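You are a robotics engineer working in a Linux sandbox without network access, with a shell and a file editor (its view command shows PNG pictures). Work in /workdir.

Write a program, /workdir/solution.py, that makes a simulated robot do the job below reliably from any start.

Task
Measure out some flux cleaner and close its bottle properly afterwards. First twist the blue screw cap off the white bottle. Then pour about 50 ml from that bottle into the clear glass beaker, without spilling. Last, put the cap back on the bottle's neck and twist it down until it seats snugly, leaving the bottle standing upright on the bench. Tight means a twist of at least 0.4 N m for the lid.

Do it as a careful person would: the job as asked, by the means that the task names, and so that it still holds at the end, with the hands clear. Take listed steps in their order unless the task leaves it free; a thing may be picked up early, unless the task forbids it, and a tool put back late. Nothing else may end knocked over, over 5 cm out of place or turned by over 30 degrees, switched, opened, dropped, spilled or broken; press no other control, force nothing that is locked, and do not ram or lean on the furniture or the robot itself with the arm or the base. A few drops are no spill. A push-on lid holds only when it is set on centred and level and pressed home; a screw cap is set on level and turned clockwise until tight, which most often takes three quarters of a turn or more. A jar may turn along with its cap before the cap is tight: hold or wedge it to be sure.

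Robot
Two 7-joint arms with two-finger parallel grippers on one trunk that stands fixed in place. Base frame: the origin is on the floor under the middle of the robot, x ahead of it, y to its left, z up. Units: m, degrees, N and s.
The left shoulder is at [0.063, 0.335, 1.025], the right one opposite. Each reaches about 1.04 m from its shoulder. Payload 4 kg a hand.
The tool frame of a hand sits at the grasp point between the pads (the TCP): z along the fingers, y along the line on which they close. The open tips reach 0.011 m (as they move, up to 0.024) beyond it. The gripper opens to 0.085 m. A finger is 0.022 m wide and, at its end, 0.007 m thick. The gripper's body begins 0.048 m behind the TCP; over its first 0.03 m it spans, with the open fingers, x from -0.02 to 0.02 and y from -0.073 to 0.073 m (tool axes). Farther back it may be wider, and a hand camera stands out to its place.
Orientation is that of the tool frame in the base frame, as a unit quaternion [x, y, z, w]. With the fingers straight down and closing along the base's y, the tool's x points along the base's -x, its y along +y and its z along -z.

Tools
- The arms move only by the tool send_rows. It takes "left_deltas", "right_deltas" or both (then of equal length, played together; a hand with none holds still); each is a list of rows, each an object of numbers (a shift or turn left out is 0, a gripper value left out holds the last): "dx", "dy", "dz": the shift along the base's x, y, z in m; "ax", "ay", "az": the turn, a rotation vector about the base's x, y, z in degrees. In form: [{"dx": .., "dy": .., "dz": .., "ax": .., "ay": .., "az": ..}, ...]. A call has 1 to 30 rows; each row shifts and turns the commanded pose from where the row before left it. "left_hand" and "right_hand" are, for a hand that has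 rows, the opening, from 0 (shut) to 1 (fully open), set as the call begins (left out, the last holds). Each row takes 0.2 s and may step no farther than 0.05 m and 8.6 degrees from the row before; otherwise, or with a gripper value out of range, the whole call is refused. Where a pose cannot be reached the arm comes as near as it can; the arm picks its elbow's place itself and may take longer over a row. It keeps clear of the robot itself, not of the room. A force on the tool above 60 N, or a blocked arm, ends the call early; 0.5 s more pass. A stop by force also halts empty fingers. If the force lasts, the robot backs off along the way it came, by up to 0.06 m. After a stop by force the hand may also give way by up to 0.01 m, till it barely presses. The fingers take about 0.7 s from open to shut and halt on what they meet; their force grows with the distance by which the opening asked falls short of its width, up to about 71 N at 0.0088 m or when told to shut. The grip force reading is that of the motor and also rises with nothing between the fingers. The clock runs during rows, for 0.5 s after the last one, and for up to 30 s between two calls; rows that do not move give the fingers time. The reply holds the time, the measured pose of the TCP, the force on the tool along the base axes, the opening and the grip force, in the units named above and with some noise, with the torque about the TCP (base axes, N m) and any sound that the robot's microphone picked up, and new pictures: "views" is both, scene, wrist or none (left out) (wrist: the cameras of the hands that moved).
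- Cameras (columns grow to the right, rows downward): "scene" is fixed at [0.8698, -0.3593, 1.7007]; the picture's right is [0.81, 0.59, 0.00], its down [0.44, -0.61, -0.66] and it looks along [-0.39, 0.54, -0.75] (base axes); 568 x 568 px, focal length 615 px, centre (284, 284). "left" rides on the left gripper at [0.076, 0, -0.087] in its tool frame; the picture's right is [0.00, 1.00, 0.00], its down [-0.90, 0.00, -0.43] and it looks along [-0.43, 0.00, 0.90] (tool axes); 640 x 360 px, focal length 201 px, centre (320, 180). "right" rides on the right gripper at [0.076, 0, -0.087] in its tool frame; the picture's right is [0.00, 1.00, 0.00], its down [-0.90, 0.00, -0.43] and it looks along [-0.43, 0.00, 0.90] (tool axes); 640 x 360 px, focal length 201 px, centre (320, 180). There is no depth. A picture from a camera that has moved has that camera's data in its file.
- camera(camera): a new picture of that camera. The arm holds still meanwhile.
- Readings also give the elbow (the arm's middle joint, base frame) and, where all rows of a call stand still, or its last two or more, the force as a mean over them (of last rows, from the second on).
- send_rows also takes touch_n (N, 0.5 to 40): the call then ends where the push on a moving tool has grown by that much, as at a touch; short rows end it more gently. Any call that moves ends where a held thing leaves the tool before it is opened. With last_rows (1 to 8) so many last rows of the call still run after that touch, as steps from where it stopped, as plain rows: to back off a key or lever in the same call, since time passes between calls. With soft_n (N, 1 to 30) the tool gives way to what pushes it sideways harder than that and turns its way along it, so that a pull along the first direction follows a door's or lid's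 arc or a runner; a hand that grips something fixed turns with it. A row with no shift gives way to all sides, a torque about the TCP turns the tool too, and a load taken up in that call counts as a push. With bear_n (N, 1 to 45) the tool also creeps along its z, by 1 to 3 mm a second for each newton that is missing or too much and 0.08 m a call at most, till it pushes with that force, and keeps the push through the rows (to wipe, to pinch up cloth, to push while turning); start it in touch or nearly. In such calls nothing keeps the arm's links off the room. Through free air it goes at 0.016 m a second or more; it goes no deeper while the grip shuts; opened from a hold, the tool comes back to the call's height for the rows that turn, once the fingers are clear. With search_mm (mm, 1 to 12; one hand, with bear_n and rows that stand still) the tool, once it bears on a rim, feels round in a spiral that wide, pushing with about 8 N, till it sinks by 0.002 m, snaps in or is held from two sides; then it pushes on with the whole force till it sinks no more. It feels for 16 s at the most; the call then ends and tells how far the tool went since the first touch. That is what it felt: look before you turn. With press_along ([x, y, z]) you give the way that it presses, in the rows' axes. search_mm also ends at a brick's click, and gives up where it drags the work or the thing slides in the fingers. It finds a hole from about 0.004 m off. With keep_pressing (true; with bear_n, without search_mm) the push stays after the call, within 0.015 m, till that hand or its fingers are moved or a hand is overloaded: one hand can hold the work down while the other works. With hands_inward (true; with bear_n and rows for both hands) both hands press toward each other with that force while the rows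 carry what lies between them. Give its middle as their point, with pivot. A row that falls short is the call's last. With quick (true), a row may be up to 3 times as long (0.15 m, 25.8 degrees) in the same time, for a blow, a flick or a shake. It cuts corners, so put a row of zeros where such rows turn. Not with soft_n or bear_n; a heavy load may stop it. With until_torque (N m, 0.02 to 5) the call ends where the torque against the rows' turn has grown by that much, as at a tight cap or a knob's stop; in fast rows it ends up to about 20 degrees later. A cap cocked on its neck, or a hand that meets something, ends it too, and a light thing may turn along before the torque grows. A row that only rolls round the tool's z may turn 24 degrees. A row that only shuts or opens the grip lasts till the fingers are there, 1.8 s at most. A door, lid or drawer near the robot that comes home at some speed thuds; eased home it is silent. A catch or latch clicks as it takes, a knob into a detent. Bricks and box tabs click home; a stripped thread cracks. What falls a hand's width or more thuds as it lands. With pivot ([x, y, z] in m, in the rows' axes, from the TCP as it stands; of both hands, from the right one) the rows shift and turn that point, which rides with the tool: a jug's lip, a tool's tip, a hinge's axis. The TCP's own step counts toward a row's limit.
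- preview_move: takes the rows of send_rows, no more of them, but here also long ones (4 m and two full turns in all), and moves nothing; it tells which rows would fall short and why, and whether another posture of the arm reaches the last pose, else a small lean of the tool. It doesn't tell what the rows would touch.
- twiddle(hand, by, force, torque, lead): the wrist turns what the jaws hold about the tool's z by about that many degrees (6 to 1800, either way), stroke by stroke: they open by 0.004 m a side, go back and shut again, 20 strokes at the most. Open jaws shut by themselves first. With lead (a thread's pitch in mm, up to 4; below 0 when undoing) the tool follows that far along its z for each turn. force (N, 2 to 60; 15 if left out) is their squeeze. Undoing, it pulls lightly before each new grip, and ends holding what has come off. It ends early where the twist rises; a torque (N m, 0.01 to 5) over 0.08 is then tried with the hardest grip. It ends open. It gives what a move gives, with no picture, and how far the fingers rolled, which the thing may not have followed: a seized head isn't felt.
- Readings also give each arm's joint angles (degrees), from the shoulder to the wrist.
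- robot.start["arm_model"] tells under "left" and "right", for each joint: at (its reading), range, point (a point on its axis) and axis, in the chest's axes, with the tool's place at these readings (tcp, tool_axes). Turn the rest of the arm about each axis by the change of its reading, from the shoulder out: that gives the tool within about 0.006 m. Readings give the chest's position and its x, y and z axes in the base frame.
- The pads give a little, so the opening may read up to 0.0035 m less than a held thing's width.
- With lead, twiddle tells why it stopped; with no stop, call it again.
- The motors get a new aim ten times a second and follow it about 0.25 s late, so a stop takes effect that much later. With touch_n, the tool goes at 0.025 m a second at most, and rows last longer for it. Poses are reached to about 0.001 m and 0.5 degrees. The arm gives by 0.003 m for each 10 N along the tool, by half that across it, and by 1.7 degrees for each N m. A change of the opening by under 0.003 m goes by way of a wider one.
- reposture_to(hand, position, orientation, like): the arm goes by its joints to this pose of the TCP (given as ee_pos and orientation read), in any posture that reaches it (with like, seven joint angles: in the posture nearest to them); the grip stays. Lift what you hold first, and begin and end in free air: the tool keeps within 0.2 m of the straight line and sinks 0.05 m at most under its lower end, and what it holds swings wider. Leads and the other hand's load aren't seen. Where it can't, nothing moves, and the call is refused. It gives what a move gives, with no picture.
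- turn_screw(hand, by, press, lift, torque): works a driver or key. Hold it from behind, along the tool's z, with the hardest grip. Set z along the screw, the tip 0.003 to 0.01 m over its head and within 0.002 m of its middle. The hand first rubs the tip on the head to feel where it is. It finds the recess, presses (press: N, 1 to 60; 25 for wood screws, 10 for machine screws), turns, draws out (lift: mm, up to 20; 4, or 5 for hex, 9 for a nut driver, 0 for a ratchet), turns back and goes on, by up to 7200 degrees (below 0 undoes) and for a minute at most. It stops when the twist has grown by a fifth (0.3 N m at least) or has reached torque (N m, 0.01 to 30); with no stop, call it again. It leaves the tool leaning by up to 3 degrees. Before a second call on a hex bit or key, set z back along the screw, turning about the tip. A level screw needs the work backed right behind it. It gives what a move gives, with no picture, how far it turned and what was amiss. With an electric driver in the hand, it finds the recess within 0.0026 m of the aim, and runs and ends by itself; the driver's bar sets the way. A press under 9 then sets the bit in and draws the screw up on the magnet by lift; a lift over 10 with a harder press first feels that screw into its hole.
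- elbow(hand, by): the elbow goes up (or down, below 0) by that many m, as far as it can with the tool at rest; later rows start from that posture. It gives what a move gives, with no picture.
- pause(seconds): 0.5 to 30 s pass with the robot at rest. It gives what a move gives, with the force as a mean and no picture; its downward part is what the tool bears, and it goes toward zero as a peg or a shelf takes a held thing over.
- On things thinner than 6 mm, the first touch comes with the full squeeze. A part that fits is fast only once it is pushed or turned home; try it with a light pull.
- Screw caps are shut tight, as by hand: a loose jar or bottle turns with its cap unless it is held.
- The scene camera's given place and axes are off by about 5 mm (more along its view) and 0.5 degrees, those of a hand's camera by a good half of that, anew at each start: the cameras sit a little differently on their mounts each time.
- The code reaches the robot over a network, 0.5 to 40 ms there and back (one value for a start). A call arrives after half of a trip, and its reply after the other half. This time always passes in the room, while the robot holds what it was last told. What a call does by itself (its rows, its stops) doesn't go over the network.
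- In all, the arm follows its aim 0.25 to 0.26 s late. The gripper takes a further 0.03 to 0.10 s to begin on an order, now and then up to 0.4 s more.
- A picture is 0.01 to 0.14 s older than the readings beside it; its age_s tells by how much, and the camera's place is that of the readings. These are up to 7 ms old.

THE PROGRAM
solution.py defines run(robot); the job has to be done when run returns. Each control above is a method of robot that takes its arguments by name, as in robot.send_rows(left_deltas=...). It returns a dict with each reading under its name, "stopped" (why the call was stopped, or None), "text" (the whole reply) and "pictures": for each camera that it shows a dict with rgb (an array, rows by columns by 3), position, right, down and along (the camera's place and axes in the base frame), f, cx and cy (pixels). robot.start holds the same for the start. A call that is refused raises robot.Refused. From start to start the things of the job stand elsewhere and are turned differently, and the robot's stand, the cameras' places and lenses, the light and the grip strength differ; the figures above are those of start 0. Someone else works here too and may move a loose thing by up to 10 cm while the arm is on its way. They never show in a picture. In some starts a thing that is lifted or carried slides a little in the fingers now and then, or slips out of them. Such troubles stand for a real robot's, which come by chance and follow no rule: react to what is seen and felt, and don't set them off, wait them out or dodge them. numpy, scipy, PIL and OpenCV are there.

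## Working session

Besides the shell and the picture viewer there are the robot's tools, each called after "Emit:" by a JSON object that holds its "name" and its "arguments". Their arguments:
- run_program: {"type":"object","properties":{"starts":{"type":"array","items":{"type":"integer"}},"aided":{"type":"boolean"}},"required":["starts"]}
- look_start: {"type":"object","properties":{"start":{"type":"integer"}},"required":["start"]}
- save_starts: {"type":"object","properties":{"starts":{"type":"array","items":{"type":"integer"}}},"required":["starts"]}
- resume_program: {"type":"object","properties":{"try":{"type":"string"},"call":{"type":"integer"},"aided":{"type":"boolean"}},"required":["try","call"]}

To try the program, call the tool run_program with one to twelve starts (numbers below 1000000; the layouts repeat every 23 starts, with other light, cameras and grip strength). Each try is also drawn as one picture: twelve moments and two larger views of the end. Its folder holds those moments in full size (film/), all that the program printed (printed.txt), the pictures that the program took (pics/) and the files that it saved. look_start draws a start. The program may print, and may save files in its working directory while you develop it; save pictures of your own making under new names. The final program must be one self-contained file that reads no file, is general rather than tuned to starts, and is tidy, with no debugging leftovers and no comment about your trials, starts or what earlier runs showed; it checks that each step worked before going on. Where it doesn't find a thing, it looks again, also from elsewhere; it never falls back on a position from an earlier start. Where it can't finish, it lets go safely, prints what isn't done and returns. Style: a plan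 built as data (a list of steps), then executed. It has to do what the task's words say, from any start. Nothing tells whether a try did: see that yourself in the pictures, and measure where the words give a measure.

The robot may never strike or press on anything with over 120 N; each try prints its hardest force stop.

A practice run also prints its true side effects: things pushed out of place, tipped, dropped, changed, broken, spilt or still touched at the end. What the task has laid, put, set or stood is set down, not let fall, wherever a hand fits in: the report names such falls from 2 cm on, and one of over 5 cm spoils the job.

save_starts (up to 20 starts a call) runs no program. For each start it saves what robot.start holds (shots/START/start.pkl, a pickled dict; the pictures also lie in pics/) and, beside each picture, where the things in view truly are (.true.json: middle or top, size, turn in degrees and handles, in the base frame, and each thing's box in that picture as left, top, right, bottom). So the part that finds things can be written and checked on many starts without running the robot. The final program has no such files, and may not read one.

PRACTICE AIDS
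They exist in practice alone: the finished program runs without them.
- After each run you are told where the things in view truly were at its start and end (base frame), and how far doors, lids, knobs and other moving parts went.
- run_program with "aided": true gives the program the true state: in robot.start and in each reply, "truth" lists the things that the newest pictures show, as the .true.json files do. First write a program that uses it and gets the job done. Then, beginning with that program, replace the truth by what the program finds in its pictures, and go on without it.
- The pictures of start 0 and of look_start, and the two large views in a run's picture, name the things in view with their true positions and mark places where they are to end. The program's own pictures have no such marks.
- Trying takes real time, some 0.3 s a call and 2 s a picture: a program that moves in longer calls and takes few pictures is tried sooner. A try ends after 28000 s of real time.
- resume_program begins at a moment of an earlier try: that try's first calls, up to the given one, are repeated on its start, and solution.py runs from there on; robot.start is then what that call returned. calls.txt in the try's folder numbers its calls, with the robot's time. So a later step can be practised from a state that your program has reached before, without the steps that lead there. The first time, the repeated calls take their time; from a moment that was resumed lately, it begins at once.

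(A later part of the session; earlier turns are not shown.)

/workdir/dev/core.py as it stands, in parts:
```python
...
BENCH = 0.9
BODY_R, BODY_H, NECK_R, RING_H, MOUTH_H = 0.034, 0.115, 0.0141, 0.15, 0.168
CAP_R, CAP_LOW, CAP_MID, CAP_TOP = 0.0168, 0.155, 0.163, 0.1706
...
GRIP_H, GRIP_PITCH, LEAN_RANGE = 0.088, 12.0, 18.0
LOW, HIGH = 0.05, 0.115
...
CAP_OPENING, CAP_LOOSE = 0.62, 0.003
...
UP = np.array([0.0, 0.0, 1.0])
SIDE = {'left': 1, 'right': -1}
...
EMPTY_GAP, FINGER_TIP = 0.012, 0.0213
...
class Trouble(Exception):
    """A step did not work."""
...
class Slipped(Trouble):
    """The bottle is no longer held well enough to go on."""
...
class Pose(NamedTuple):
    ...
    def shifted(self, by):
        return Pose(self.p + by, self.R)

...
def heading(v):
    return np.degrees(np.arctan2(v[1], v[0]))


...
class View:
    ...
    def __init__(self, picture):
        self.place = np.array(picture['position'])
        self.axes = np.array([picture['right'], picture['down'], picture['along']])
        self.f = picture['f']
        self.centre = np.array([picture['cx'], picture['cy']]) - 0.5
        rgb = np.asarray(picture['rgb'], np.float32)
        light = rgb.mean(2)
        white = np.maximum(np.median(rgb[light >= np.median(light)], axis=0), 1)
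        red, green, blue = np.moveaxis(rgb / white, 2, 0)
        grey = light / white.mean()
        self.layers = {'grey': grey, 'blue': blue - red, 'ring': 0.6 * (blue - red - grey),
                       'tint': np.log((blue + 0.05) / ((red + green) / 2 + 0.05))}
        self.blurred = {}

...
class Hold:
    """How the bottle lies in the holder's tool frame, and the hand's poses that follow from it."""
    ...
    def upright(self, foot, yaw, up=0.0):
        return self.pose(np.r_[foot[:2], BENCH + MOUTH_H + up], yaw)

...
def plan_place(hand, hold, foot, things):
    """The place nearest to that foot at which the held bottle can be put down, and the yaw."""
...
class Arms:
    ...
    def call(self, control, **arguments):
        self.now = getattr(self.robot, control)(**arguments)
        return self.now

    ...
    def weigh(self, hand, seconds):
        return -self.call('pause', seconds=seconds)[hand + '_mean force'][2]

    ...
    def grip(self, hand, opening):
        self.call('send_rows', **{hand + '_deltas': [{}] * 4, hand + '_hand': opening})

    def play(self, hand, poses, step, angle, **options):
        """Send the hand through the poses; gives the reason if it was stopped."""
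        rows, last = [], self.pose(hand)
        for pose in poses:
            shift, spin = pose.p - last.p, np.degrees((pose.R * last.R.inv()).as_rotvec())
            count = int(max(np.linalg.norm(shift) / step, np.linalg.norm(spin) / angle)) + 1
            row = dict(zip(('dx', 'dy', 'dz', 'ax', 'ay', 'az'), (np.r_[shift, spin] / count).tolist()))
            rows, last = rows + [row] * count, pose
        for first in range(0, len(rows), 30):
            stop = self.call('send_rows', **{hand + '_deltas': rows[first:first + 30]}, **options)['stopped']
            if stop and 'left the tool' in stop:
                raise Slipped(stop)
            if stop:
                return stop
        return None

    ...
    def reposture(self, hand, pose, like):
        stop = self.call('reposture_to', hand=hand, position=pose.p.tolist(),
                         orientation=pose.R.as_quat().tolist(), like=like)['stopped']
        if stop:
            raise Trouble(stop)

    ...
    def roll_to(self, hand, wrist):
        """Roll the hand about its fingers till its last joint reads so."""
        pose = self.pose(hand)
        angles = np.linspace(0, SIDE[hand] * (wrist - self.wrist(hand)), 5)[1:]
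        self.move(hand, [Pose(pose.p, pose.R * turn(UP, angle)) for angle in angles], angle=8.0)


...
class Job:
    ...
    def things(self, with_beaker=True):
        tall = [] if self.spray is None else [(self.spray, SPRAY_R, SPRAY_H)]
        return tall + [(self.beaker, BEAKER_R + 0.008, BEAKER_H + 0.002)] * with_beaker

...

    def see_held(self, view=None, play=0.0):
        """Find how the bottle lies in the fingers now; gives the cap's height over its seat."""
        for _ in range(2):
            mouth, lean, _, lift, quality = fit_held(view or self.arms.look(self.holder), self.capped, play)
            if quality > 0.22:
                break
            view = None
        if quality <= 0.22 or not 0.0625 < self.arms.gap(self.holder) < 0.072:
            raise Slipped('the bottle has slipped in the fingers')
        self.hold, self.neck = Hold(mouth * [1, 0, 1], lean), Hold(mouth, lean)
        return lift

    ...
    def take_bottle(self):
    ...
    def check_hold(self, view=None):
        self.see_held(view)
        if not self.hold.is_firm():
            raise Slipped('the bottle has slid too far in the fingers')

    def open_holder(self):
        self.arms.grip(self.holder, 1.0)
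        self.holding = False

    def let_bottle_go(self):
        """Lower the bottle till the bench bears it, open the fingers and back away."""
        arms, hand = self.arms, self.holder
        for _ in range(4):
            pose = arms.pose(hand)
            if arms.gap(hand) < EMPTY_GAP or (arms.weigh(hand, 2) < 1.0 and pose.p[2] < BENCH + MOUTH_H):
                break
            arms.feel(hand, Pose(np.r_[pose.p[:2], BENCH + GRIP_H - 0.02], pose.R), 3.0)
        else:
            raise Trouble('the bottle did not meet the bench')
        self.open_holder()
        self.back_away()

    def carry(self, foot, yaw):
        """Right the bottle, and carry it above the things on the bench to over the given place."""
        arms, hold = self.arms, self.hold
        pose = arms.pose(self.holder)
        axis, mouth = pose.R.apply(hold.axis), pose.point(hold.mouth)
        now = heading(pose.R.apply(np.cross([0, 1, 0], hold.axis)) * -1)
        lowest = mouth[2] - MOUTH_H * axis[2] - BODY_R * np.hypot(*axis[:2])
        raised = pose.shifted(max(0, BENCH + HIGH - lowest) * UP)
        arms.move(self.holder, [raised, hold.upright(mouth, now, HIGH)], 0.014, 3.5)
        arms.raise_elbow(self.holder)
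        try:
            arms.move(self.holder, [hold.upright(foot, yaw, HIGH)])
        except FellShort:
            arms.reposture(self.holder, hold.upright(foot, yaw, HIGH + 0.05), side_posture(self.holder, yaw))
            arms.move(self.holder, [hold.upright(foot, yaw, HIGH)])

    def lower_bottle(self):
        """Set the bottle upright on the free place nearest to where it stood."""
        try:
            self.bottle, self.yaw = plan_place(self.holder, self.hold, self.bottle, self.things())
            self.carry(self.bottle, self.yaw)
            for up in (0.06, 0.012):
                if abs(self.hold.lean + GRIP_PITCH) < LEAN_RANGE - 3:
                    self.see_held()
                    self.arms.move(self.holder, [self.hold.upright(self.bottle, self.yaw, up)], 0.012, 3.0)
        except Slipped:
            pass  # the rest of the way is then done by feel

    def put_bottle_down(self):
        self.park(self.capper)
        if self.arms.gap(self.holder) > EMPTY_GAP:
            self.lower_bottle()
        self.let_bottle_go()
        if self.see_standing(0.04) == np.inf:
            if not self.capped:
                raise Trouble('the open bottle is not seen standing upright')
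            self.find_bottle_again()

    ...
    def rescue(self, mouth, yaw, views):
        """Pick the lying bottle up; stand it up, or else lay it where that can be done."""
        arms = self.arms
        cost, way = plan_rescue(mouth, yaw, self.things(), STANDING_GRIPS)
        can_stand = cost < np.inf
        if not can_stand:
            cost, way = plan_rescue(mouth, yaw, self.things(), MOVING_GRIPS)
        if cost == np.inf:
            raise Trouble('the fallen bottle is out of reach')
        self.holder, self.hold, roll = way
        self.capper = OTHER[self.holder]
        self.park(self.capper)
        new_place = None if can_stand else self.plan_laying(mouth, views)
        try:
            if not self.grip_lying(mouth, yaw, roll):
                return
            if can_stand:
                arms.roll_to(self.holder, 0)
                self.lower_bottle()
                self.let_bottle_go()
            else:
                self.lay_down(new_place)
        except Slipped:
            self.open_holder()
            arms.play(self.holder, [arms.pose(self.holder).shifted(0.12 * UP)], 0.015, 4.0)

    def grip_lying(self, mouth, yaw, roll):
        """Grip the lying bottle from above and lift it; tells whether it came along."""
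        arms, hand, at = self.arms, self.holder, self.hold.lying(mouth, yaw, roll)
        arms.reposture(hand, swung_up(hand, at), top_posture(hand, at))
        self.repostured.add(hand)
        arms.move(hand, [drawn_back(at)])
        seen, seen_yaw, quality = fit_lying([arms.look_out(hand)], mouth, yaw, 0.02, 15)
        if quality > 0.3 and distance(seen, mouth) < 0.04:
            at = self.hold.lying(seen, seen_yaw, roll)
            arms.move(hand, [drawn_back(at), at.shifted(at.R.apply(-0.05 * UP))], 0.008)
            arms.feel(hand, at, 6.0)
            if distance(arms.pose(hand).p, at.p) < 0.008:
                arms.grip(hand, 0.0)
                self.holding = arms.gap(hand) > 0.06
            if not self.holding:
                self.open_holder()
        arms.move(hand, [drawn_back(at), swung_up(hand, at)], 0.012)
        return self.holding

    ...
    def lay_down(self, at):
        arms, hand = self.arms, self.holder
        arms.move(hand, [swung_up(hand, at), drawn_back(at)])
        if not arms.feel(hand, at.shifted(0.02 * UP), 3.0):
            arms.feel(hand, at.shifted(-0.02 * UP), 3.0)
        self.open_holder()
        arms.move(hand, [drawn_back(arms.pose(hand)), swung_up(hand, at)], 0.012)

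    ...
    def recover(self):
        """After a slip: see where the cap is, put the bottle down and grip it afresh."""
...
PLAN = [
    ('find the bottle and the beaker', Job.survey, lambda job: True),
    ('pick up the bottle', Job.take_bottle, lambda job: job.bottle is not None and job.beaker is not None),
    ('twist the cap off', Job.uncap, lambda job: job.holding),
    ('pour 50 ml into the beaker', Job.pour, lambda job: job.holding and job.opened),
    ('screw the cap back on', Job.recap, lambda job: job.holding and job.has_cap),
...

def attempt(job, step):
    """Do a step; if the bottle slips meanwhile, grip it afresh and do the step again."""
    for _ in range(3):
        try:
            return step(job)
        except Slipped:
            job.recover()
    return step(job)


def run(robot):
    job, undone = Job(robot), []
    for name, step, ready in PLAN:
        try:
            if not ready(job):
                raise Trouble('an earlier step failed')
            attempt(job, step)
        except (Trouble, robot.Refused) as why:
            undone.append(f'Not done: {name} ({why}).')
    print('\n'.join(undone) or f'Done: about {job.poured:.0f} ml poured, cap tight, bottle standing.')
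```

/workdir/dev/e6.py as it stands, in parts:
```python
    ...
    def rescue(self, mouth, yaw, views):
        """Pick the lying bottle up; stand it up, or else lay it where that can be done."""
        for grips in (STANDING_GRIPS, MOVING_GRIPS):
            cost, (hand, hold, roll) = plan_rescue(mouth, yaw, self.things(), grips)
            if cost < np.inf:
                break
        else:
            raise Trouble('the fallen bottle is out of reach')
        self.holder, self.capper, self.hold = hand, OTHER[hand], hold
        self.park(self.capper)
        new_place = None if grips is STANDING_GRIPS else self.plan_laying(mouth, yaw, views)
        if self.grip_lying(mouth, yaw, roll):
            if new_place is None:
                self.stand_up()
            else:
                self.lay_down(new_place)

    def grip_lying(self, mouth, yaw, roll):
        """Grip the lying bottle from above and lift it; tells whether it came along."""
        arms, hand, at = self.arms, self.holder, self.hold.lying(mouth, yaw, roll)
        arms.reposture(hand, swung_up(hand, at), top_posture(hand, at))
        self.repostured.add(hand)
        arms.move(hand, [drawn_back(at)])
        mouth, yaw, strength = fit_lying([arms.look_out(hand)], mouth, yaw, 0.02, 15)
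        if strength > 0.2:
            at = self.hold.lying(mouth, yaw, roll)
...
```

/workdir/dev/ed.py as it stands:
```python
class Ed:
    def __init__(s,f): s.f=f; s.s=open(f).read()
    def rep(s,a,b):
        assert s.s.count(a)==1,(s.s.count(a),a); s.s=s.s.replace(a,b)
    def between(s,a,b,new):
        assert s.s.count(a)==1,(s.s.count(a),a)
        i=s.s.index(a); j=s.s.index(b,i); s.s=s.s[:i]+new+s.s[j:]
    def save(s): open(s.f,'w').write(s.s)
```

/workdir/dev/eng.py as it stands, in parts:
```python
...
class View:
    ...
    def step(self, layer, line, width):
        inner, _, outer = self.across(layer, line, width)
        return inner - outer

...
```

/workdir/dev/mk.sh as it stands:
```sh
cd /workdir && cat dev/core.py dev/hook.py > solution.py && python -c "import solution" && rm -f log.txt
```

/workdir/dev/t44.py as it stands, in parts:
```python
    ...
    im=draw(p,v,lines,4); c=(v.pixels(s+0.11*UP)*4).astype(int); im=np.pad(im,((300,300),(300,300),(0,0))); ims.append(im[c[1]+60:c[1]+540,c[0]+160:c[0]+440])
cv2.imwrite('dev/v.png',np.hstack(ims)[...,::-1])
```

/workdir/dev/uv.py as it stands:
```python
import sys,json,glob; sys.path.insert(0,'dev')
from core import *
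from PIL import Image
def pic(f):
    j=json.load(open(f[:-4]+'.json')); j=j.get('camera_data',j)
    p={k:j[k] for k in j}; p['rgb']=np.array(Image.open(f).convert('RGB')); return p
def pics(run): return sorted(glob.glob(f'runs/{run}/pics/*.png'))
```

Emit:
{"name": "run_program", "arguments": {"starts": [112,113,114,115,116,117,118,119,120,121,132,134]}}

```text
start 112: the program ran to its end; ended at 456 s after 190 calls; force stops 0; side effects: none; picture: runs/026_start112/film.png
truly, at the start (base frame, m): flux cleaner bottle middle [0.853, 0.337, 0.984], turned -118.0 degrees; lab beaker middle [0.7, -0.028, 0.947], turned -15.0 degrees
truly, at the end (base frame, m): flux cleaner bottle middle [0.851, 0.337, 0.984], turned -105.0 degrees; lab beaker middle [0.7, -0.028, 0.947], turned -15.0 degrees; lid middle [0.851, 0.337, 1.063], turned -10.0 degrees; lot card middle [0.76, 0.37, 0.9], turned -93.0 degrees; lot card middle [0.76, 0.53, 0.9], turned -88.0 degrees; ink pad middle [0.99, 0.4, 0.908], turned -90.0 degrees; rubber stamp middle [0.96, 0.53, 0.939], turned -90.0 degrees; flux cleaner spray bottle trigger middle [1.157, 0.241, 1.08], turned to -0.0 degrees (shut 0.0, open 20.0); flux cleaner spray bottle middle [1.157, 0.21, 1.012], turned -90.0 degrees
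truly, parts that move: left side bench drawer slides from 0 (shut) to 415 (open) mm: 0 at the start, 0 to 0 on the way, 0 at the end; flux cleaner spray bottle trigger turns from 0 (shut) to 20 (open) degrees: -0 at the start, -0 to -0 on the way, -0 at the end; parts scale tare button slides from 0 (shut) to 2 (open) mm: -0 at the start, -0 to -0 on the way, -0 at the end; right side bench drawer slides from 0 (shut) to 415 (open) mm: 0 at the start, 0 to 0 on the way, 0 at the end
Done: about 51 ml poured, cap tight, bottle standing.

start 113: the program ran to its end; ended at 135 s after 87 calls; force stops 0; side effects: dish was pushed out of place; wash/cap is still touched; picture: runs/026_start113/film.png
truly, at the start (base frame, m): flux cleaner bottle middle [0.801, 0.114, 0.984], turned -132.0 degrees; lab beaker middle [0.801, -0.088, 0.947], turned 17.0 degrees
truly, at the end (base frame, m): flux cleaner bottle middle [0.799, 0.115, 0.984], turned -124.0 degrees; lab beaker middle [0.805, -0.095, 0.947], turned 28.0 degrees; lid middle [0.8, 0.115, 1.064], turned -124.0 degrees; flux cleaner spray bottle trigger middle [0.996, 0.191, 1.08], turned to -0.0 degrees (shut 0.0, open 20.0); flux cleaner spray bottle middle [0.996, 0.16, 1.012], turned -90.0 degrees; lot card middle [0.71, 0.32, 0.9], turned -93.0 degrees; ink pad middle [0.94, 0.35, 0.908], turned -90.0 degrees; steel parts dish middle [0.618, -0.387, 0.921], turned -110.0 degrees; rubber stamp middle [0.91, 0.48, 0.939], turned -90.0 degrees; marker pen middle [0.72, -0.45, 0.909], turned -70.0 degrees
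truly, parts that move: flux cleaner spray bottle trigger turns from 0 (shut) to 20 (open) degrees: -0 at the start, -0 to -0 on the way, -0 at the end; left side bench drawer slides from 0 (shut) to 415 (open) mm: 0 at the start, 0 to 0 on the way, 0 at the end; right side bench drawer slides from 0 (shut) to 415 (open) mm: 0 at the start, 0 to 0 on the way, 0 at the end
Not done: twist the cap off (the bottle did not meet the bench).
Not done: pour 50 ml into the beaker (an earlier step failed).
Not done: screw the cap back on (an earlier step failed).
Not done: stand the bottle on the bench (the bottle did not meet the bench).
Not done: clear the hands (the bottle did not meet the bench).

start 114: the program ran to its end; ended at 364 s after 136 calls; force stops 0; side effects: none; picture: runs/026_start114/film.png
truly, at the start (base frame, m): flux cleaner bottle middle [0.641, 0.014, 0.984], turned -3.0 degrees; lab beaker middle [0.659, 0.189, 0.947], turned 31.0 degrees; lid middle [0.641, 0.014, 1.063], turned -3.0 degrees
truly, at the end (base frame, m): flux cleaner bottle middle [0.642, 0.013, 0.984], turned 1.0 degrees; lab beaker middle [0.659, 0.189, 0.947], turned 31.0 degrees; lid middle [0.642, 0.013, 1.063], turned 82.0 degrees; steel parts dish middle [0.76, -0.16, 0.921], turned -90.0 degrees; lot card middle [0.71, 0.32, 0.9], turned -93.0 degrees; marker pen middle [0.72, -0.45, 0.909], turned -70.0 degrees
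truly, parts that move: right side bench drawer slides from 0 (shut) to 415 (open) mm: 0 at the start, 0 to 0 on the way, 0 at the end; parts scale tare button slides from 0 (shut) to 2 (open) mm: -0 at the start, -0 to -0 on the way, -0 at the end; flux cleaner spray bottle trigger turns from 0 (shut) to 20 (open) degrees: -0 at the start, -0 to -0 on the way, -0 at the end
Done: about 52 ml poured, cap tight, bottle standing.

start 115: the program ran to its end; ended at 337 s after 124 calls; force stops 0; side effects: none; picture: runs/026_start115/film.png
truly, at the start (base frame, m): flux cleaner bottle middle [0.782, 0.13, 0.984], turned 20.0 degrees; lab beaker middle [0.729, -0.005, 0.947], turned -136.0 degrees
truly, at the end (base frame, m): flux cleaner bottle middle [0.782, 0.129, 0.984], turned 14.0 degrees; lab beaker middle [0.729, -0.005, 0.947], turned -136.0 degrees; lid middle [0.782, 0.129, 1.063], turned 106.0 degrees; lot card middle [0.71, 0.32, 0.9], turned -93.0 degrees; ink pad middle [0.94, 0.35, 0.908], turned -90.0 degrees; flux cleaner spray bottle trigger middle [1.06, 0.259, 1.08], turned to -0.0 degrees (shut 0.0, open 20.0); flux cleaner spray bottle middle [1.06, 0.228, 1.012], turned -90.0 degrees; lot card middle [0.71, 0.48, 0.9], turned -88.0 degrees; steel parts dish middle [0.76, -0.152, 0.921], turned -90.0 degrees; rubber stamp middle [0.91, 0.48, 0.939], turned -90.0 degrees; marker pen middle [0.72, -0.45, 0.909], turned -70.0 degrees
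truly, parts that move: flux cleaner spray bottle trigger turns from 0 (shut) to 20 (open) degrees: -0 at the start, -0 to -0 on the way, -0 at the end; left side bench drawer slides from 0 (shut) to 415 (open) mm: 0 at the start, 0 to 0 on the way, 0 at the end; right side bench drawer slides from 0 (shut) to 415 (open) mm: 0 at the start, 0 to 0 on the way, 0 at the end
Done: about 56 ml poured, cap tight, bottle standing.

start 116: the program ran to its end; ended at 325 s after 140 calls; force stops 0; side effects: none; picture: runs/026_start116/film.png
truly, at the start (base frame, m): flux cleaner bottle middle [0.724, -0.019, 0.984], turned 13.0 degrees; lab beaker middle [0.928, -0.022, 0.947], turned -125.0 degrees; lot card middle [0.56, 0.27, 0.9], turned -93.0 degrees; lid middle [0.724, -0.019, 1.063], turned 13.0 degrees
truly, at the end (base frame, m): flux cleaner bottle middle [0.723, -0.02, 0.984], turned 11.0 degrees; lab beaker middle [0.928, -0.022, 0.947], turned -125.0 degrees; lid middle [0.723, -0.02, 1.063], turned 104.0 degrees; steel parts dish middle [0.737, -0.27, 0.921], turned -90.0 degrees; lot card middle [0.56, 0.43, 0.9], turned -88.0 degrees; lot card middle [0.56, 0.27, 0.9], turned -93.0 degrees; parts scale tare button middle [0.524, 0.615, 0.919], slid to -0.0 (shut 0.0, open 0.002); flux cleaner spray bottle trigger middle [1.037, 0.141, 1.08], turned to -0.0 degrees (shut 0.0, open 20.0); ink pad middle [0.79, 0.3, 0.908], turned -90.0 degrees; flux cleaner spray bottle middle [1.037, 0.11, 1.012], turned -90.0 degrees
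truly, parts that move: parts scale tare button slides from 0 (shut) to 2 (open) mm: -0 at the start, -0 to -0 on the way, -0 at the end; flux cleaner spray bottle trigger turns from 0 (shut) to 20 (open) degrees: -0 at the start, -0 to -0 on the way, -0 at the end
Done: about 49 ml poured, cap tight, bottle standing.

start 117: the program ran to its end; ended at 404 s after 147 calls; force stops 0; side effects: none; picture: runs/026_start117/film.png
truly, at the start (base frame, m): flux cleaner bottle middle [0.763, 0.131, 0.984], turned -114.0 degrees; lab beaker middle [0.779, -0.07, 0.947], turned -132.0 degrees
truly, at the end (base frame, m): flux cleaner bottle middle [0.76, 0.131, 0.984], turned -121.0 degrees; lab beaker middle [0.779, -0.07, 0.947], turned -132.0 degrees; lid middle [0.76, 0.131, 1.063], turned -31.0 degrees; lot card middle [0.71, 0.27, 0.9], turned -93.0 degrees; flux cleaner spray bottle trigger middle [1.031, 0.141, 1.08], turned to -0.0 degrees (shut 0.0, open 20.0); ink pad middle [0.94, 0.3, 0.908], turned -90.0 degrees; lot card middle [0.71, 0.43, 0.9], turned -88.0 degrees; flux cleaner spray bottle middle [1.031, 0.11, 1.012], turned -90.0 degrees; rubber stamp middle [0.91, 0.43, 0.939], turned -90.0 degrees
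truly, parts that move: flux cleaner spray bottle trigger turns from 0 (shut) to 20 (open) degrees: -0 at the start, -0 to -0 on the way, -0 at the end; left side bench drawer slides from 0 (shut) to 415 (open) mm: 0 at the start, 0 to 0 on the way, 0 at the end; right side bench drawer slides from 0 (shut) to 415 (open) mm: 0 at the start, 0 to 0 on the way, 0 at the end
Done: about 54 ml poured, cap tight, bottle standing.

start 118: the program ran to its end; ended at 323 s after 131 calls; force stops 0; side effects: none; picture: runs/026_start118/film.png
truly, at the start (base frame, m): flux cleaner bottle middle [0.757, -0.09, 0.984], turned -96.0 degrees; lab beaker middle [0.954, -0.223, 0.947], turned 36.0 degrees
truly, at the end (base frame, m): flux cleaner bottle middle [0.757, -0.091, 0.984], turned -86.0 degrees; lab beaker middle [0.954, -0.223, 0.947], turned 36.0 degrees; lid middle [0.757, -0.091, 1.063], turned 6.0 degrees; steel parts dish middle [0.731, -0.27, 0.921], turned -90.0 degrees; flux cleaner spray bottle trigger middle [1.031, 0.141, 1.08], turned to -0.0 degrees (shut 0.0, open 20.0); flux cleaner spray bottle middle [1.031, 0.11, 1.012], turned -90.0 degrees
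truly, parts that move: flux cleaner spray bottle trigger turns from 0 (shut) to 20 (open) degrees: -0 at the start, -0 to -0 on the way, -0 at the end; left side bench drawer slides from 0 (shut) to 415 (open) mm: 0 at the start, 0 to 0 on the way, 0 at the end; parts scale tare button slides from 0 (shut) to 2 (open) mm: -0 at the start, -0 to -0 on the way, -0 at the end
Done: about 50 ml poured, cap tight, bottle standing.

start 119: the program ran to its end; ended at 342 s after 135 calls; force stops 0; side effects: none; picture: runs/026_start119/film.png
truly, at the start (base frame, m): flux cleaner bottle middle [0.632, 0.268, 0.984], turned -3.0 degrees; lab beaker middle [0.646, 0.058, 0.947], turned -52.0 degrees; lid middle [0.632, 0.268, 1.063], turned -3.0 degrees; steel parts dish middle [0.696, -0.22, 0.921], turned -90.0 degrees
truly, at the end (base frame, m): flux cleaner bottle middle [0.631, 0.267, 0.984], turned 1.0 degrees; lab beaker middle [0.646, 0.058, 0.947], turned -52.0 degrees; lid middle [0.631, 0.267, 1.063], turned 91.0 degrees; lot card middle [0.71, 0.32, 0.9], turned -93.0 degrees; lot card middle [0.71, 0.48, 0.9], turned -88.0 degrees; flux cleaner spray bottle trigger middle [0.996, 0.191, 1.08], turned to -0.0 degrees (shut 0.0, open 20.0); ink pad middle [0.94, 0.35, 0.908], turned -90.0 degrees; flux cleaner spray bottle middle [0.996, 0.16, 1.012], turned -90.0 degrees; left side bench drawer middle [0.787, 0.404, 0.778], slid to 0.0 (shut 0.0, open 0.415)
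truly, parts that move: flux cleaner spray bottle trigger turns from 0 (shut) to 20 (open) degrees: -0 at the start, -0 to -0 on the way, -0 at the end; left side bench drawer slides from 0 (shut) to 415 (open) mm: 0 at the start, 0 to 0 on the way, 0 at the end; parts scale tare button slides from 0 (shut) to 2 (open) mm: -0 at the start, -0 to -0 on the way, -0 at the end
Done: about 50 ml poured, cap tight, bottle standing.

start 120: the program ran to its end; ended at 338 s after 146 calls; force stops 0; side effects: none; picture: runs/026_start120/film.png
truly, at the start (base frame, m): flux cleaner bottle middle [0.651, 0.014, 0.984], turned 74.0 degrees; lab beaker middle [0.837, -0.073, 0.947], turned -96.0 degrees; lid middle [0.651, 0.014, 1.063], turned 74.0 degrees; steel parts dish middle [0.61, -0.118, 0.921], turned -90.0 degrees; marker pen middle [0.57, -0.3, 0.909], turned -70.0 degrees
truly, at the end (base frame, m): flux cleaner bottle middle [0.655, 0.016, 0.984], turned 76.0 degrees; lab beaker middle [0.837, -0.073, 0.947], turned -96.0 degrees; lid middle [0.655, 0.016, 1.063], turned 172.0 degrees; steel parts dish middle [0.61, -0.118, 0.921], turned -90.0 degrees; marker pen middle [0.57, -0.3, 0.909], turned -70.0 degrees; lot card middle [0.56, 0.47, 0.9], turned -93.0 degrees; flux cleaner spray bottle middle [0.91, 0.261, 1.012], turned -90.0 degrees
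truly, parts that move: flux cleaner spray bottle trigger turns from 0 (shut) to 20 (open) degrees: -0 at the start, -0 to -0 on the way, -0 at the end; desk fan vanes turns from 0 (shut) to 180 (open) degrees: 0 at the start, 0 to 0 on the way, 0 at the end
Done: about 49 ml poured, cap tight, bottle standing.

start 121: the program ran to its end; ended at 338 s after 152 calls; force stops 0; side effects: none; picture: runs/026_start121/film.png
truly, at the start (base frame, m): flux cleaner bottle middle [0.814, 0.093, 0.984], turned -80.0 degrees; lab beaker middle [0.831, -0.052, 0.947], turned -133.0 degrees; steel parts dish middle [0.683, -0.17, 0.921], turned -90.0 degrees
truly, at the end (base frame, m): flux cleaner bottle middle [0.812, 0.095, 0.984], turned -73.0 degrees; lab beaker middle [0.831, -0.052, 0.947], turned -133.0 degrees; lid middle [0.812, 0.095, 1.063], turned 11.0 degrees; flux cleaner spray bottle trigger middle [0.983, 0.241, 1.08], turned to -0.0 degrees (shut 0.0, open 20.0); flux cleaner spray bottle middle [0.983, 0.21, 1.012], turned -90.0 degrees; steel parts dish middle [0.683, -0.17, 0.921], turned -90.0 degrees; ink pad middle [0.94, 0.4, 0.908], turned -90.0 degrees; marker pen middle [0.72, -0.4, 0.909], turned -70.0 degrees
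truly, parts that move: flux cleaner spray bottle trigger turns from 0 (shut) to 20 (open) degrees: -0 at the start, -0 to -0 on the way, -0 at the end; right side bench drawer slides from 0 (shut) to 415 (open) mm: 0 at the start, 0 to 0 on the way, 0 at the end
Done: about 49 ml poured, cap tight, bottle standing.

start 132: the program ran to its end; ended at 365 s after 143 calls; force stops 0; side effects: none; picture: runs/026_start132/film.png
truly, at the start (base frame, m): flux cleaner bottle middle [0.812, 0.227, 0.984], turned 55.0 degrees; lab beaker middle [0.681, 0.06, 0.947], turned 143.0 degrees; steel parts dish middle [0.76, -0.129, 0.921], turned -90.0 degrees
truly, at the end (base frame, m): flux cleaner bottle middle [0.813, 0.227, 0.984], turned 56.0 degrees; lab beaker middle [0.681, 0.06, 0.947], turned 143.0 degrees; lid middle [0.813, 0.227, 1.063], turned 147.0 degrees; lot card middle [0.71, 0.32, 0.9], turned -93.0 degrees; ink pad middle [0.94, 0.35, 0.908], turned -90.0 degrees; flux cleaner spray bottle trigger middle [1.06, 0.281, 1.08], turned to -0.0 degrees (shut 0.0, open 20.0); lot card middle [0.71, 0.48, 0.9], turned -88.0 degrees; flux cleaner spray bottle middle [1.06, 0.25, 1.012], turned -90.0 degrees; rubber stamp middle [0.91, 0.48, 0.939], turned -90.0 degrees; steel parts dish middle [0.76, -0.129, 0.921], turned -90.0 degrees; marker pen middle [0.72, -0.45, 0.909], turned -70.0 degrees
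truly, parts that move: flux cleaner spray bottle trigger turns from 0 (shut) to 20 (open) degrees: -0 at the start, -0 to -0 on the way, -0 at the end; left side bench drawer slides from 0 (shut) to 415 (open) mm: 0 at the start, 0 to 0 on the way, 0 at the end; right side bench drawer slides from 0 (shut) to 415 (open) mm: 0 at the start, 0 to 0 on the way, 0 at the end
Done: about 47 ml poured, cap tight, bottle standing.

start 134: the program ran to its end; ended at 331 s after 137 calls; force stops 0; side effects: none; picture: runs/026_start134/film.png
truly, at the start (base frame, m): flux cleaner bottle middle [0.861, 0.185, 0.984], turned -31.0 degrees; lab beaker middle [0.827, -0.118, 0.947], turned 62.0 degrees
truly, at the end (base frame, m): flux cleaner bottle middle [0.858, 0.187, 0.984], turned -32.0 degrees; lab beaker middle [0.827, -0.118, 0.947], turned 62.0 degrees; lid middle [0.858, 0.187, 1.063], turned 59.0 degrees; lot card middle [0.71, 0.32, 0.9], turned -93.0 degrees; flux cleaner spray bottle trigger middle [1.06, 0.128, 1.08], turned to -0.0 degrees (shut 0.0, open 20.0); ink pad middle [0.94, 0.35, 0.908], turned -90.0 degrees; flux cleaner spray bottle middle [1.06, 0.097, 1.012], turned -90.0 degrees; rubber stamp middle [0.91, 0.48, 0.939], turned -90.0 degrees; lot card middle [0.71, 0.48, 0.9], turned -88.0 degrees; marker pen middle [0.72, -0.45, 0.909], turned -70.0 degrees
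truly, parts that move: flux cleaner spray bottle trigger turns from 0 (shut) to 20 (open) degrees: -0 at the start, -0 to -0 on the way, -0 at the end; left side bench drawer slides from 0 (shut) to 415 (open) mm: 0 at the start, 0 to 0 on the way, 0 at the end; right side bench drawer slides from 0 (shut) to 415 (open) mm: 0 at the start, 0 to 0 on the way, 0 at the end
Done: about 50 ml poured, cap tight, bottle standing.
```

```bash
cd /workdir && awk '{printf "%s:%s ", $1, $4}' runs/026_start113/calls.txt | sed 's/send_rows/S/g; s/camera/C/g; s/pause/p/g; s/reposture_to/R/g'; echo; ls runs/026_start113/film | tr '\n' ' '; python - <<'E'
import sys; sys.path.insert(0,'/workdir/dev')
from uv import *
f=[x for x in pics('026_start113') if 'scene' not in x][6:]
ims=[]
for x in f[:12]:
    p=pic(x); im=cv2.resize(p['rgb'],(400,225),interpolation=cv2.INTER_AREA); cv2.putText(im,x.split('/')[-1][:-4]+' '+str(np.round(p['position'],2)),(3,14),0,0.45,(255,255,0),1); ims.append(im)
while len(ims)%3: ims.append(ims[0]*0)
cv2.imwrite('dev/v.png',np.vstack([np.hstack(ims[i:i+3]) for i in range(0,len(ims),3)])[...,::-1]); print(len(f))
E
```

```text
1:S 2:S 3:p 4:C 5:S 6:S 7:p 8:C 9:p 10:C 11:p 12:C 13:S 14:R 15:p 16:C 17:C 18:p 19:C 20:p 21:C 22:S 23:p 24:C 25:S 26:S 27:p 28:C 29:S 30:S 31:S 32:p 33:C 34:S 35:S 36:S 37:S 38:S 39:p 40:C 41:p 42:C 43:S 44:S 45:elbow 46:S 47:S 48:p 49:C 50:p 51:C 52:p 53:S 54:p 55:S 56:p 57:S 58:p 59:S 60:S 61:S 62:p 63:C 64:p 65:C 66:p 67:S 68:p 69:S 70:p 71:S 72:p 73:S 74:S 75:S 76:p 77:C 78:p 79:C 80:p 81:S 82:p 83:S 84:p 85:S 86:p 87:S 
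00_0s.png 01_20s.png 02_29s.png 03_41s.png 04_54s.png 05_67s.png 06_73s.png 07_84s.png 08_97s.png 09_109s.png 10_124s.png 11_135s.png 14
```

View /workdir/runs/026_start113/film.png

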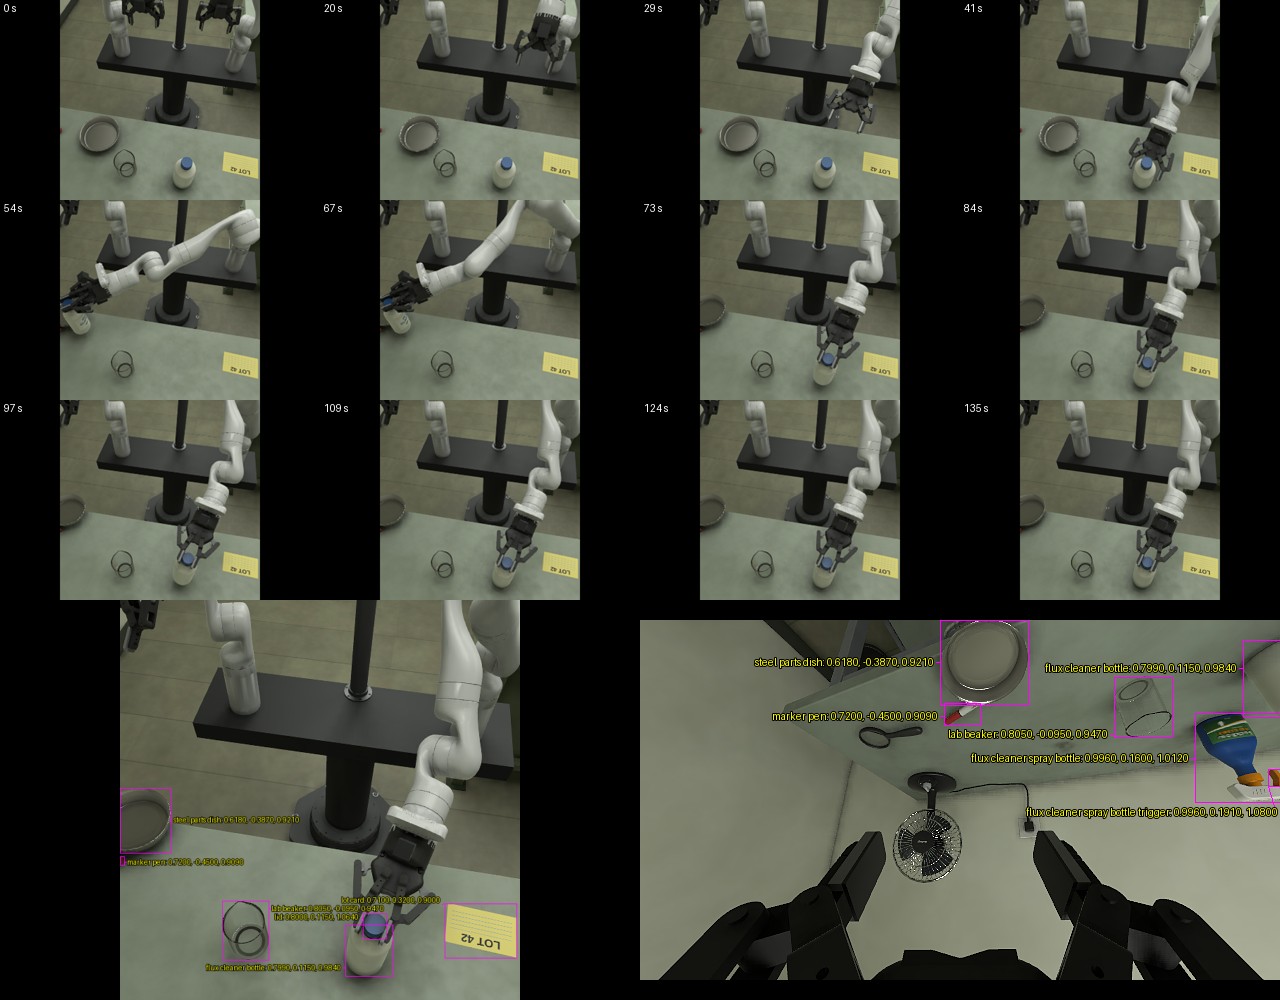

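View /workdir/dev/v.png

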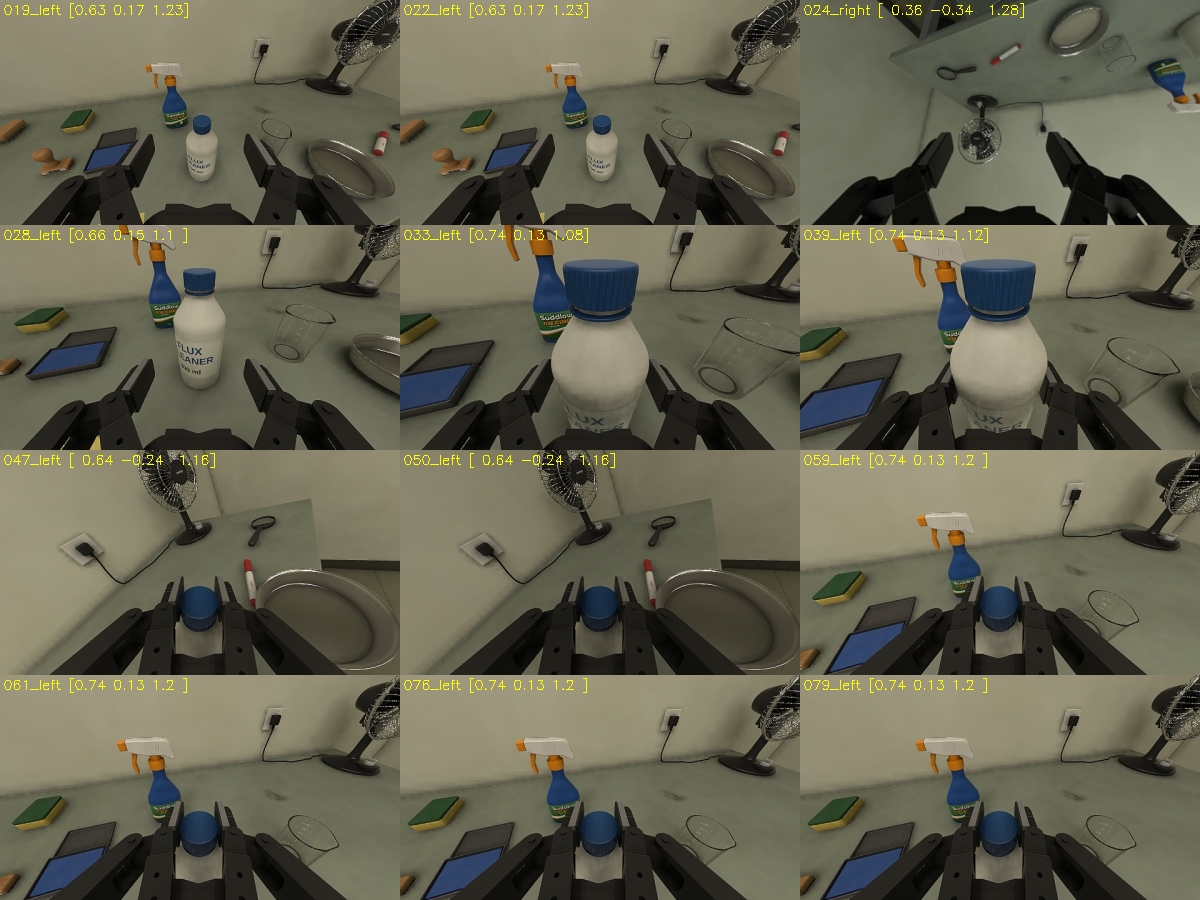

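```bash
cd /workdir && cp dev/core.py dev/core5.py && cat > dev/e14.py <<'E'
import sys; sys.path.insert(0,'dev')
from ed import Ed
e=Ed('dev/core.py')
e.between('''    def play(self, hand''','''            if stop:
                raise Trouble(stop)
            reached''','''    def play(self, hand, poses, step, angle, batch=30, **options):
        """Send the hand through the poses, checking its hold after each batch of rows; gives any stop."""
        rows, last, gap = [], self.pose(hand), self.gap(hand)
        for pose in poses:
            shift, spin = pose.p - last.p, np.degrees((pose.R * last.R.inv()).as_rotvec())
            count = int(max(np.linalg.norm(shift) / step, np.linalg.norm(spin) / angle)) + 1
            row = dict(zip(('dx', 'dy', 'dz', 'ax', 'ay', 'az'), (np.r_[shift, spin] / count).tolist()))
            rows, last = rows + [row] * count, pose
        for first in range(0, len(rows), batch):
            stop = self.call('send_rows', **{hand + '_deltas': rows[first:first + batch]}, **options)['stopped']
            if self.gap(hand) < gap - 0.005 or 'left the tool' in (stop or ''):
                raise Slipped(f'what the {hand} hand held has slipped')
            if stop:
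                return stop
        return None

    def move(self, hand, poses, step=0.02, angle=4.0, batch=30):
        """Go through the poses, and make up for any give that the arm had at the outset."""
        wanted = poses[-1]
        for way, near in ((poses, 0.002), ([wanted], 0.008)):
            stop = self.play(hand, way, step, angle, batch)
''')
e.rep('''        try:
            arms.move(self.holder, [hold.upright(foot, yaw, HIGH)])
        except FellShort:''','''        try:
            arms.move(self.holder, [hold.upright(foot, yaw, HIGH)], batch=3)
        except FellShort:''')
e.between('''    def lower_bottle(self):''','''    def put_bottle_down(self):''','''    def lower_bottle(self):
        """Bring the bottle upright and low over the free place nearest to where it stood."""
        if not self.holds_body():
            self.hold = Hold(np.zeros(3), self.hold.lean)  # it may hang as low as by its cap
        self.bottle, self.yaw = plan_place(self.holder, self.hold, self.bottle, self.things())
        self.carry(self.bottle, self.yaw)
        try:
            for up in (0.06, 0.012):
                if abs(self.hold.lean + GRIP_PITCH) < LEAN_RANGE - 3:
                    self.see_held()
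                    self.arms.move(self.holder, [self.hold.upright(self.bottle, self.yaw, up)], 0.012, 3.0)
        except Slipped:
            pass  # the rest of the way is then done by feel

''')
e.rep('''        if quality <= 0.22 or not 0.0625 < self.arms.gap(self.holder) < 0.072:''','''        if quality <= 0.22 or not self.holds_body():''')
e.rep('''    def see_held(self, view=None, play=0.0):''','''    def holds_body(self):
        return abs(self.arms.gap(self.holder) - 2 * BODY_R) < 0.0055

    def see_held(self, view=None, play=0.0):''')
e.rep("self.holding = arms.gap(hand) > 0.06","self.holding = self.holds_body()")
e.rep('''            if arms.gap(hand) < EMPTY_GAP or (arms.weigh(hand, 2) < 1.0 and pose.p[2] < BENCH + MOUTH_H):
''','''            low = pose.p[2] < BENCH + CAP_TOP + FINGER_TIP
            if arms.gap(hand) < EMPTY_GAP or (low and arms.weigh(hand, 2) < 1.0):
''')
e.between('''        try:
            if not self.grip_lying(''','''    def grip_lying(''','''        try:
            if self.grip_lying(mouth, yaw, roll):
                if can_stand:
                    arms.roll_to(self.holder, 0)
                else:
                    self.lay_down(new_place)
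        except Slipped:
            self.open_holder()
            arms.play(self.holder, [arms.pose(self.holder).shifted(0.12 * UP)], 0.015, 4.0)
        if self.holding:
            self.lower_bottle()
            self.let_bottle_go()

''')
e.between('''def attempt(job, step):''','''def run(robot):''','''def attempt(job, step):
    """Do a step; if the bottle slips meanwhile, grip it afresh and do the step again."""
    for slips in range(5):
        try:
            if slips:
                job.recover()
            return step(job)
        except Slipped as slip:
            reason = str(slip)
    raise Trouble(reason)


''')
e.save()
E
python dev/e14.py && grep -n "def recover" -A 12 dev/core.py && cat > dev/res113.py <<'E'

# ---- resume after the first lift of start 113
def prep(j):
    j.holder, j.capper, j.holding = 'left', 'right', True
    j.bottle, j.beaker, j.spray = (np.array([x, y, BENCH]) for x, y in ((0.801, 0.114), (0.801, -0.088), (0.99, 0.155)))
    j.repostured.add('left'); j.yaw = heading(j.arms.pose('left').R.apply(UP))
    j.arms.call('send_rows', left_deltas=[{}])
    for h in SIDE: j.arms.robot.start[h + '_joint angles'] = [30, 5, -3, 72, 0, 103, 146]
    j.check_hold()
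PLAN[:2] = [('prep', prep, lambda j: True)]
E
sh dev/mk.sh && cat dev/res113.py >> solution.py; sed -n 30,38p runs/026_start113/calls.txt
```

```text
1285:    def recover(self):
1286-        """After a slip: see where the cap is, put the bottle down and grip it afresh."""
1287-        if self.has_cap and self.arms.gap(self.capper) < EMPTY_GAP:
1288-            view = self.arms.look(self.holder)
1289-            self.has_cap, self.capped = False, fit_held(view, True, 0.012)[-1] > fit_held(view, False)[-1]
1290-            self.arms.grip(self.capper, CAP_OPENING)
1291-        self.put_bottle_down()
1292-        self.take_bottle()
1293-
1294-
1295-# Each step: what it is, how it is done, and what must hold before it.
1296-PLAN = [
1297-    ('find the bottle and the beaker', Job.survey, lambda job: True),
30 44.0 s send_rows
31 45.8 s send_rows
32 46.8 s pause
33 46.8 s camera
34 49.4 s send_rows
35 54.3 s send_rows
36 55.0 s send_rows
37 57.1 s send_rows
38 57.8 s send_rows
```

```bash
cd /workdir && python - <<'E'
import sys; sys.path.insert(0,'dev')
from ed import Ed
e=Ed('dev/core.py')
e.rep('''            self.arms.grip(self.capper, CAP_OPENING)
        self.put_bottle_down()
        self.take_bottle()
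''','''            self.arms.grip(self.capper, CAP_OPENING)
        if self.holding:
            self.put_bottle_down()
            self.take_bottle()
''')
e.save()
E
sh dev/mk.sh && cat dev/res113.py >> solution.py
```

```text
(no output)
```

Emit:
{"name": "resume_program", "arguments": {"try": "026_start113", "call": 33, "aided": true}}

```text
start 113: the program ran to its end; ended at 142 s after 68 calls; force stops 0; side effects: none; picture: runs/027_start113/film.png
truly, at the start (base frame, m): flux cleaner bottle middle [0.801, 0.114, 0.984], turned -132.0 degrees; lab beaker middle [0.801, -0.088, 0.947], turned 17.0 degrees
truly, at the end (base frame, m): flux cleaner bottle middle [0.801, 0.105, 0.984], turned -122.0 degrees; lab beaker middle [0.801, -0.088, 0.947], turned 17.0 degrees; lid middle [0.801, 0.105, 1.063], turned -122.0 degrees; steel parts dish middle [0.696, -0.22, 0.921], turned -90.0 degrees; lot card middle [0.71, 0.32, 0.9], turned -93.0 degrees
truly, parts that move: left side bench drawer slides from 0 (shut) to 415 (open) mm: 0 at the start, 0 to 0 on the way, 0 at the end; flux cleaner spray bottle trigger turns from 0 (shut) to 20 (open) degrees: -0 at the start, -0 to -0 on the way, -0 at the end
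CRASH KeyError('right')
```

```bash
cd /workdir && cut -c1-200 runs/027_start113/log.txt | grep -vE "scan |raise_elbow" | head -40
```

```text
1 47.5  send_rows  flux IN HAND [-4.5  0.4 -0.1] tilt 0;  
    3 fit_held mouth [ 80.28  -0.01 -20.21] lean -12.4 roll 0.1 lift 0.0 q 0.45 err [ 2.77 -0.55 -2.01] gap 0.0671
4 51.0 present/carry send_rows  flux IN HAND [-80.4   5.8  22.2] tilt 4;  
!!! TROUBLE 4 Slipped ('what the left hand held has slipped',) ['uncap', 'present', 'carry'] [5.3, 35.1, -16.4, 97.3, -8.4, -29.6, 16.0] [16.4, -13.9, 7.0, 92.9, 23.9, 62.9, 147.3]
    7 carry [7.3, 28.0, -13.0, 90.4, -12.7, -15.5, 17.5]
    9 fit_held mouth [ 58.65  -3.29 -40.33] lean 6.7 roll -0.8 lift 0.0 q 0.09 err [ 55.21  -7.89 -72.35] gap 0.0343
    11 fit_held mouth [ 57.12  -3.11 -39.8 ] lean 8.2 roll -1.1 lift 0.0 q 0.08 err [ 54.25  -7.18 -74.26] gap 0.0343
!!! TROUBLE 11 Slipped ('the bottle has slipped in the fingers',) ['recover', 'put_bottle_down', 'lower_bottle', 'see_held'] [7.2, 28.1, -13.0, 90.4, -12.7, -15.6, 17.5] [16.4, -13.9, 7.0, 92.9, 24.0,
13 66.2 put_bottle_down/let_bottle_go send_rows  stopped in row 10 (left hand): the force on the tool changed by as much as was asked; the commanded pose now lies on the row's line, as far along as th
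14 68.7 put_bottle_down/let_bottle_go pause  force [-0.13, -0.34, -0.06]  
15 70.4 let_bottle_go/open_holder send_rows  flux MOVED [-4. -5. -2.];  
    18 fit_standing err [-1.63  1.33] q 0.36
    18 choose_hands left
    22 fit_standing err [-0.7   0.73] q 0.39
    30 fit_standing err [2.13 0.52] q 0.44
    34 fit_standing err [1.31 1.46] q 0.25
36 92.7 recover/take_bottle send_rows  flux IN HAND [-3.2 -0.2 -1. ] tilt 0;  
37 94.7 recover/take_bottle send_rows  flux IN HAND [-33.9   0.2   5.5] tilt 0;  
    39 fit_held mouth [ 50.75  -0.11 -15.01] lean -10.0 roll 0.2 lift 0.0 q 0.35 err [ 2.03 -0.69 -5.89] gap 0.065
!!! TROUBLE 39 Slipped ('the bottle has slid too far in the fingers',) ['recover', 'take_bottle', 'check_hold'] [5.7, 43.1, -16.3, 99.9, -3.8, -40.1, 13.5] [16.4, -13.9, 7.0, 92.9, 24.0, 62.9, 147.3]
40 98.6 take_bottle/let_bottle_go pause  force [-0.18, 0.11, -2.47]  
41 100.2 take_bottle/let_bottle_go send_rows  stopped in row 5 (left hand): the force on the tool changed by as much as was asked; the commanded pose now lies on the row's line, as far along as the to
42 102.7 take_bottle/let_bottle_go pause  force [-0.27, -0.24, -0.12]  
    44 choose_hands left
    47 fit_standing err [-0.85  1.43] q 0.39
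    55 fit_standing err [1.59 0.66] q 0.46
    59 fit_standing err [1.24 1.37] q 0.24
    62 reposture left like [ 30   5  -3  72   0 103 146] got [35.8, -15.6, 19.0, 93.6, 32.3, 65.7, 140.2]
    65 fit_mount [-0.93  1.27  2.18] q 0.43
Traceback (most recent call last):
  File "solution.py", line 1411, in run
    try: _run(SPY)
         ~~~~^^^^^
  File "solution.py", line 1326, in run
    attempt(job, step)
    ~~~~~~~^^^^^^^^^^^
  File "solution.py", line 1313, in attempt
    job.recover()
    ~~~~~~~~~~~^^
  File "solution.py", line 1293, in recover
```

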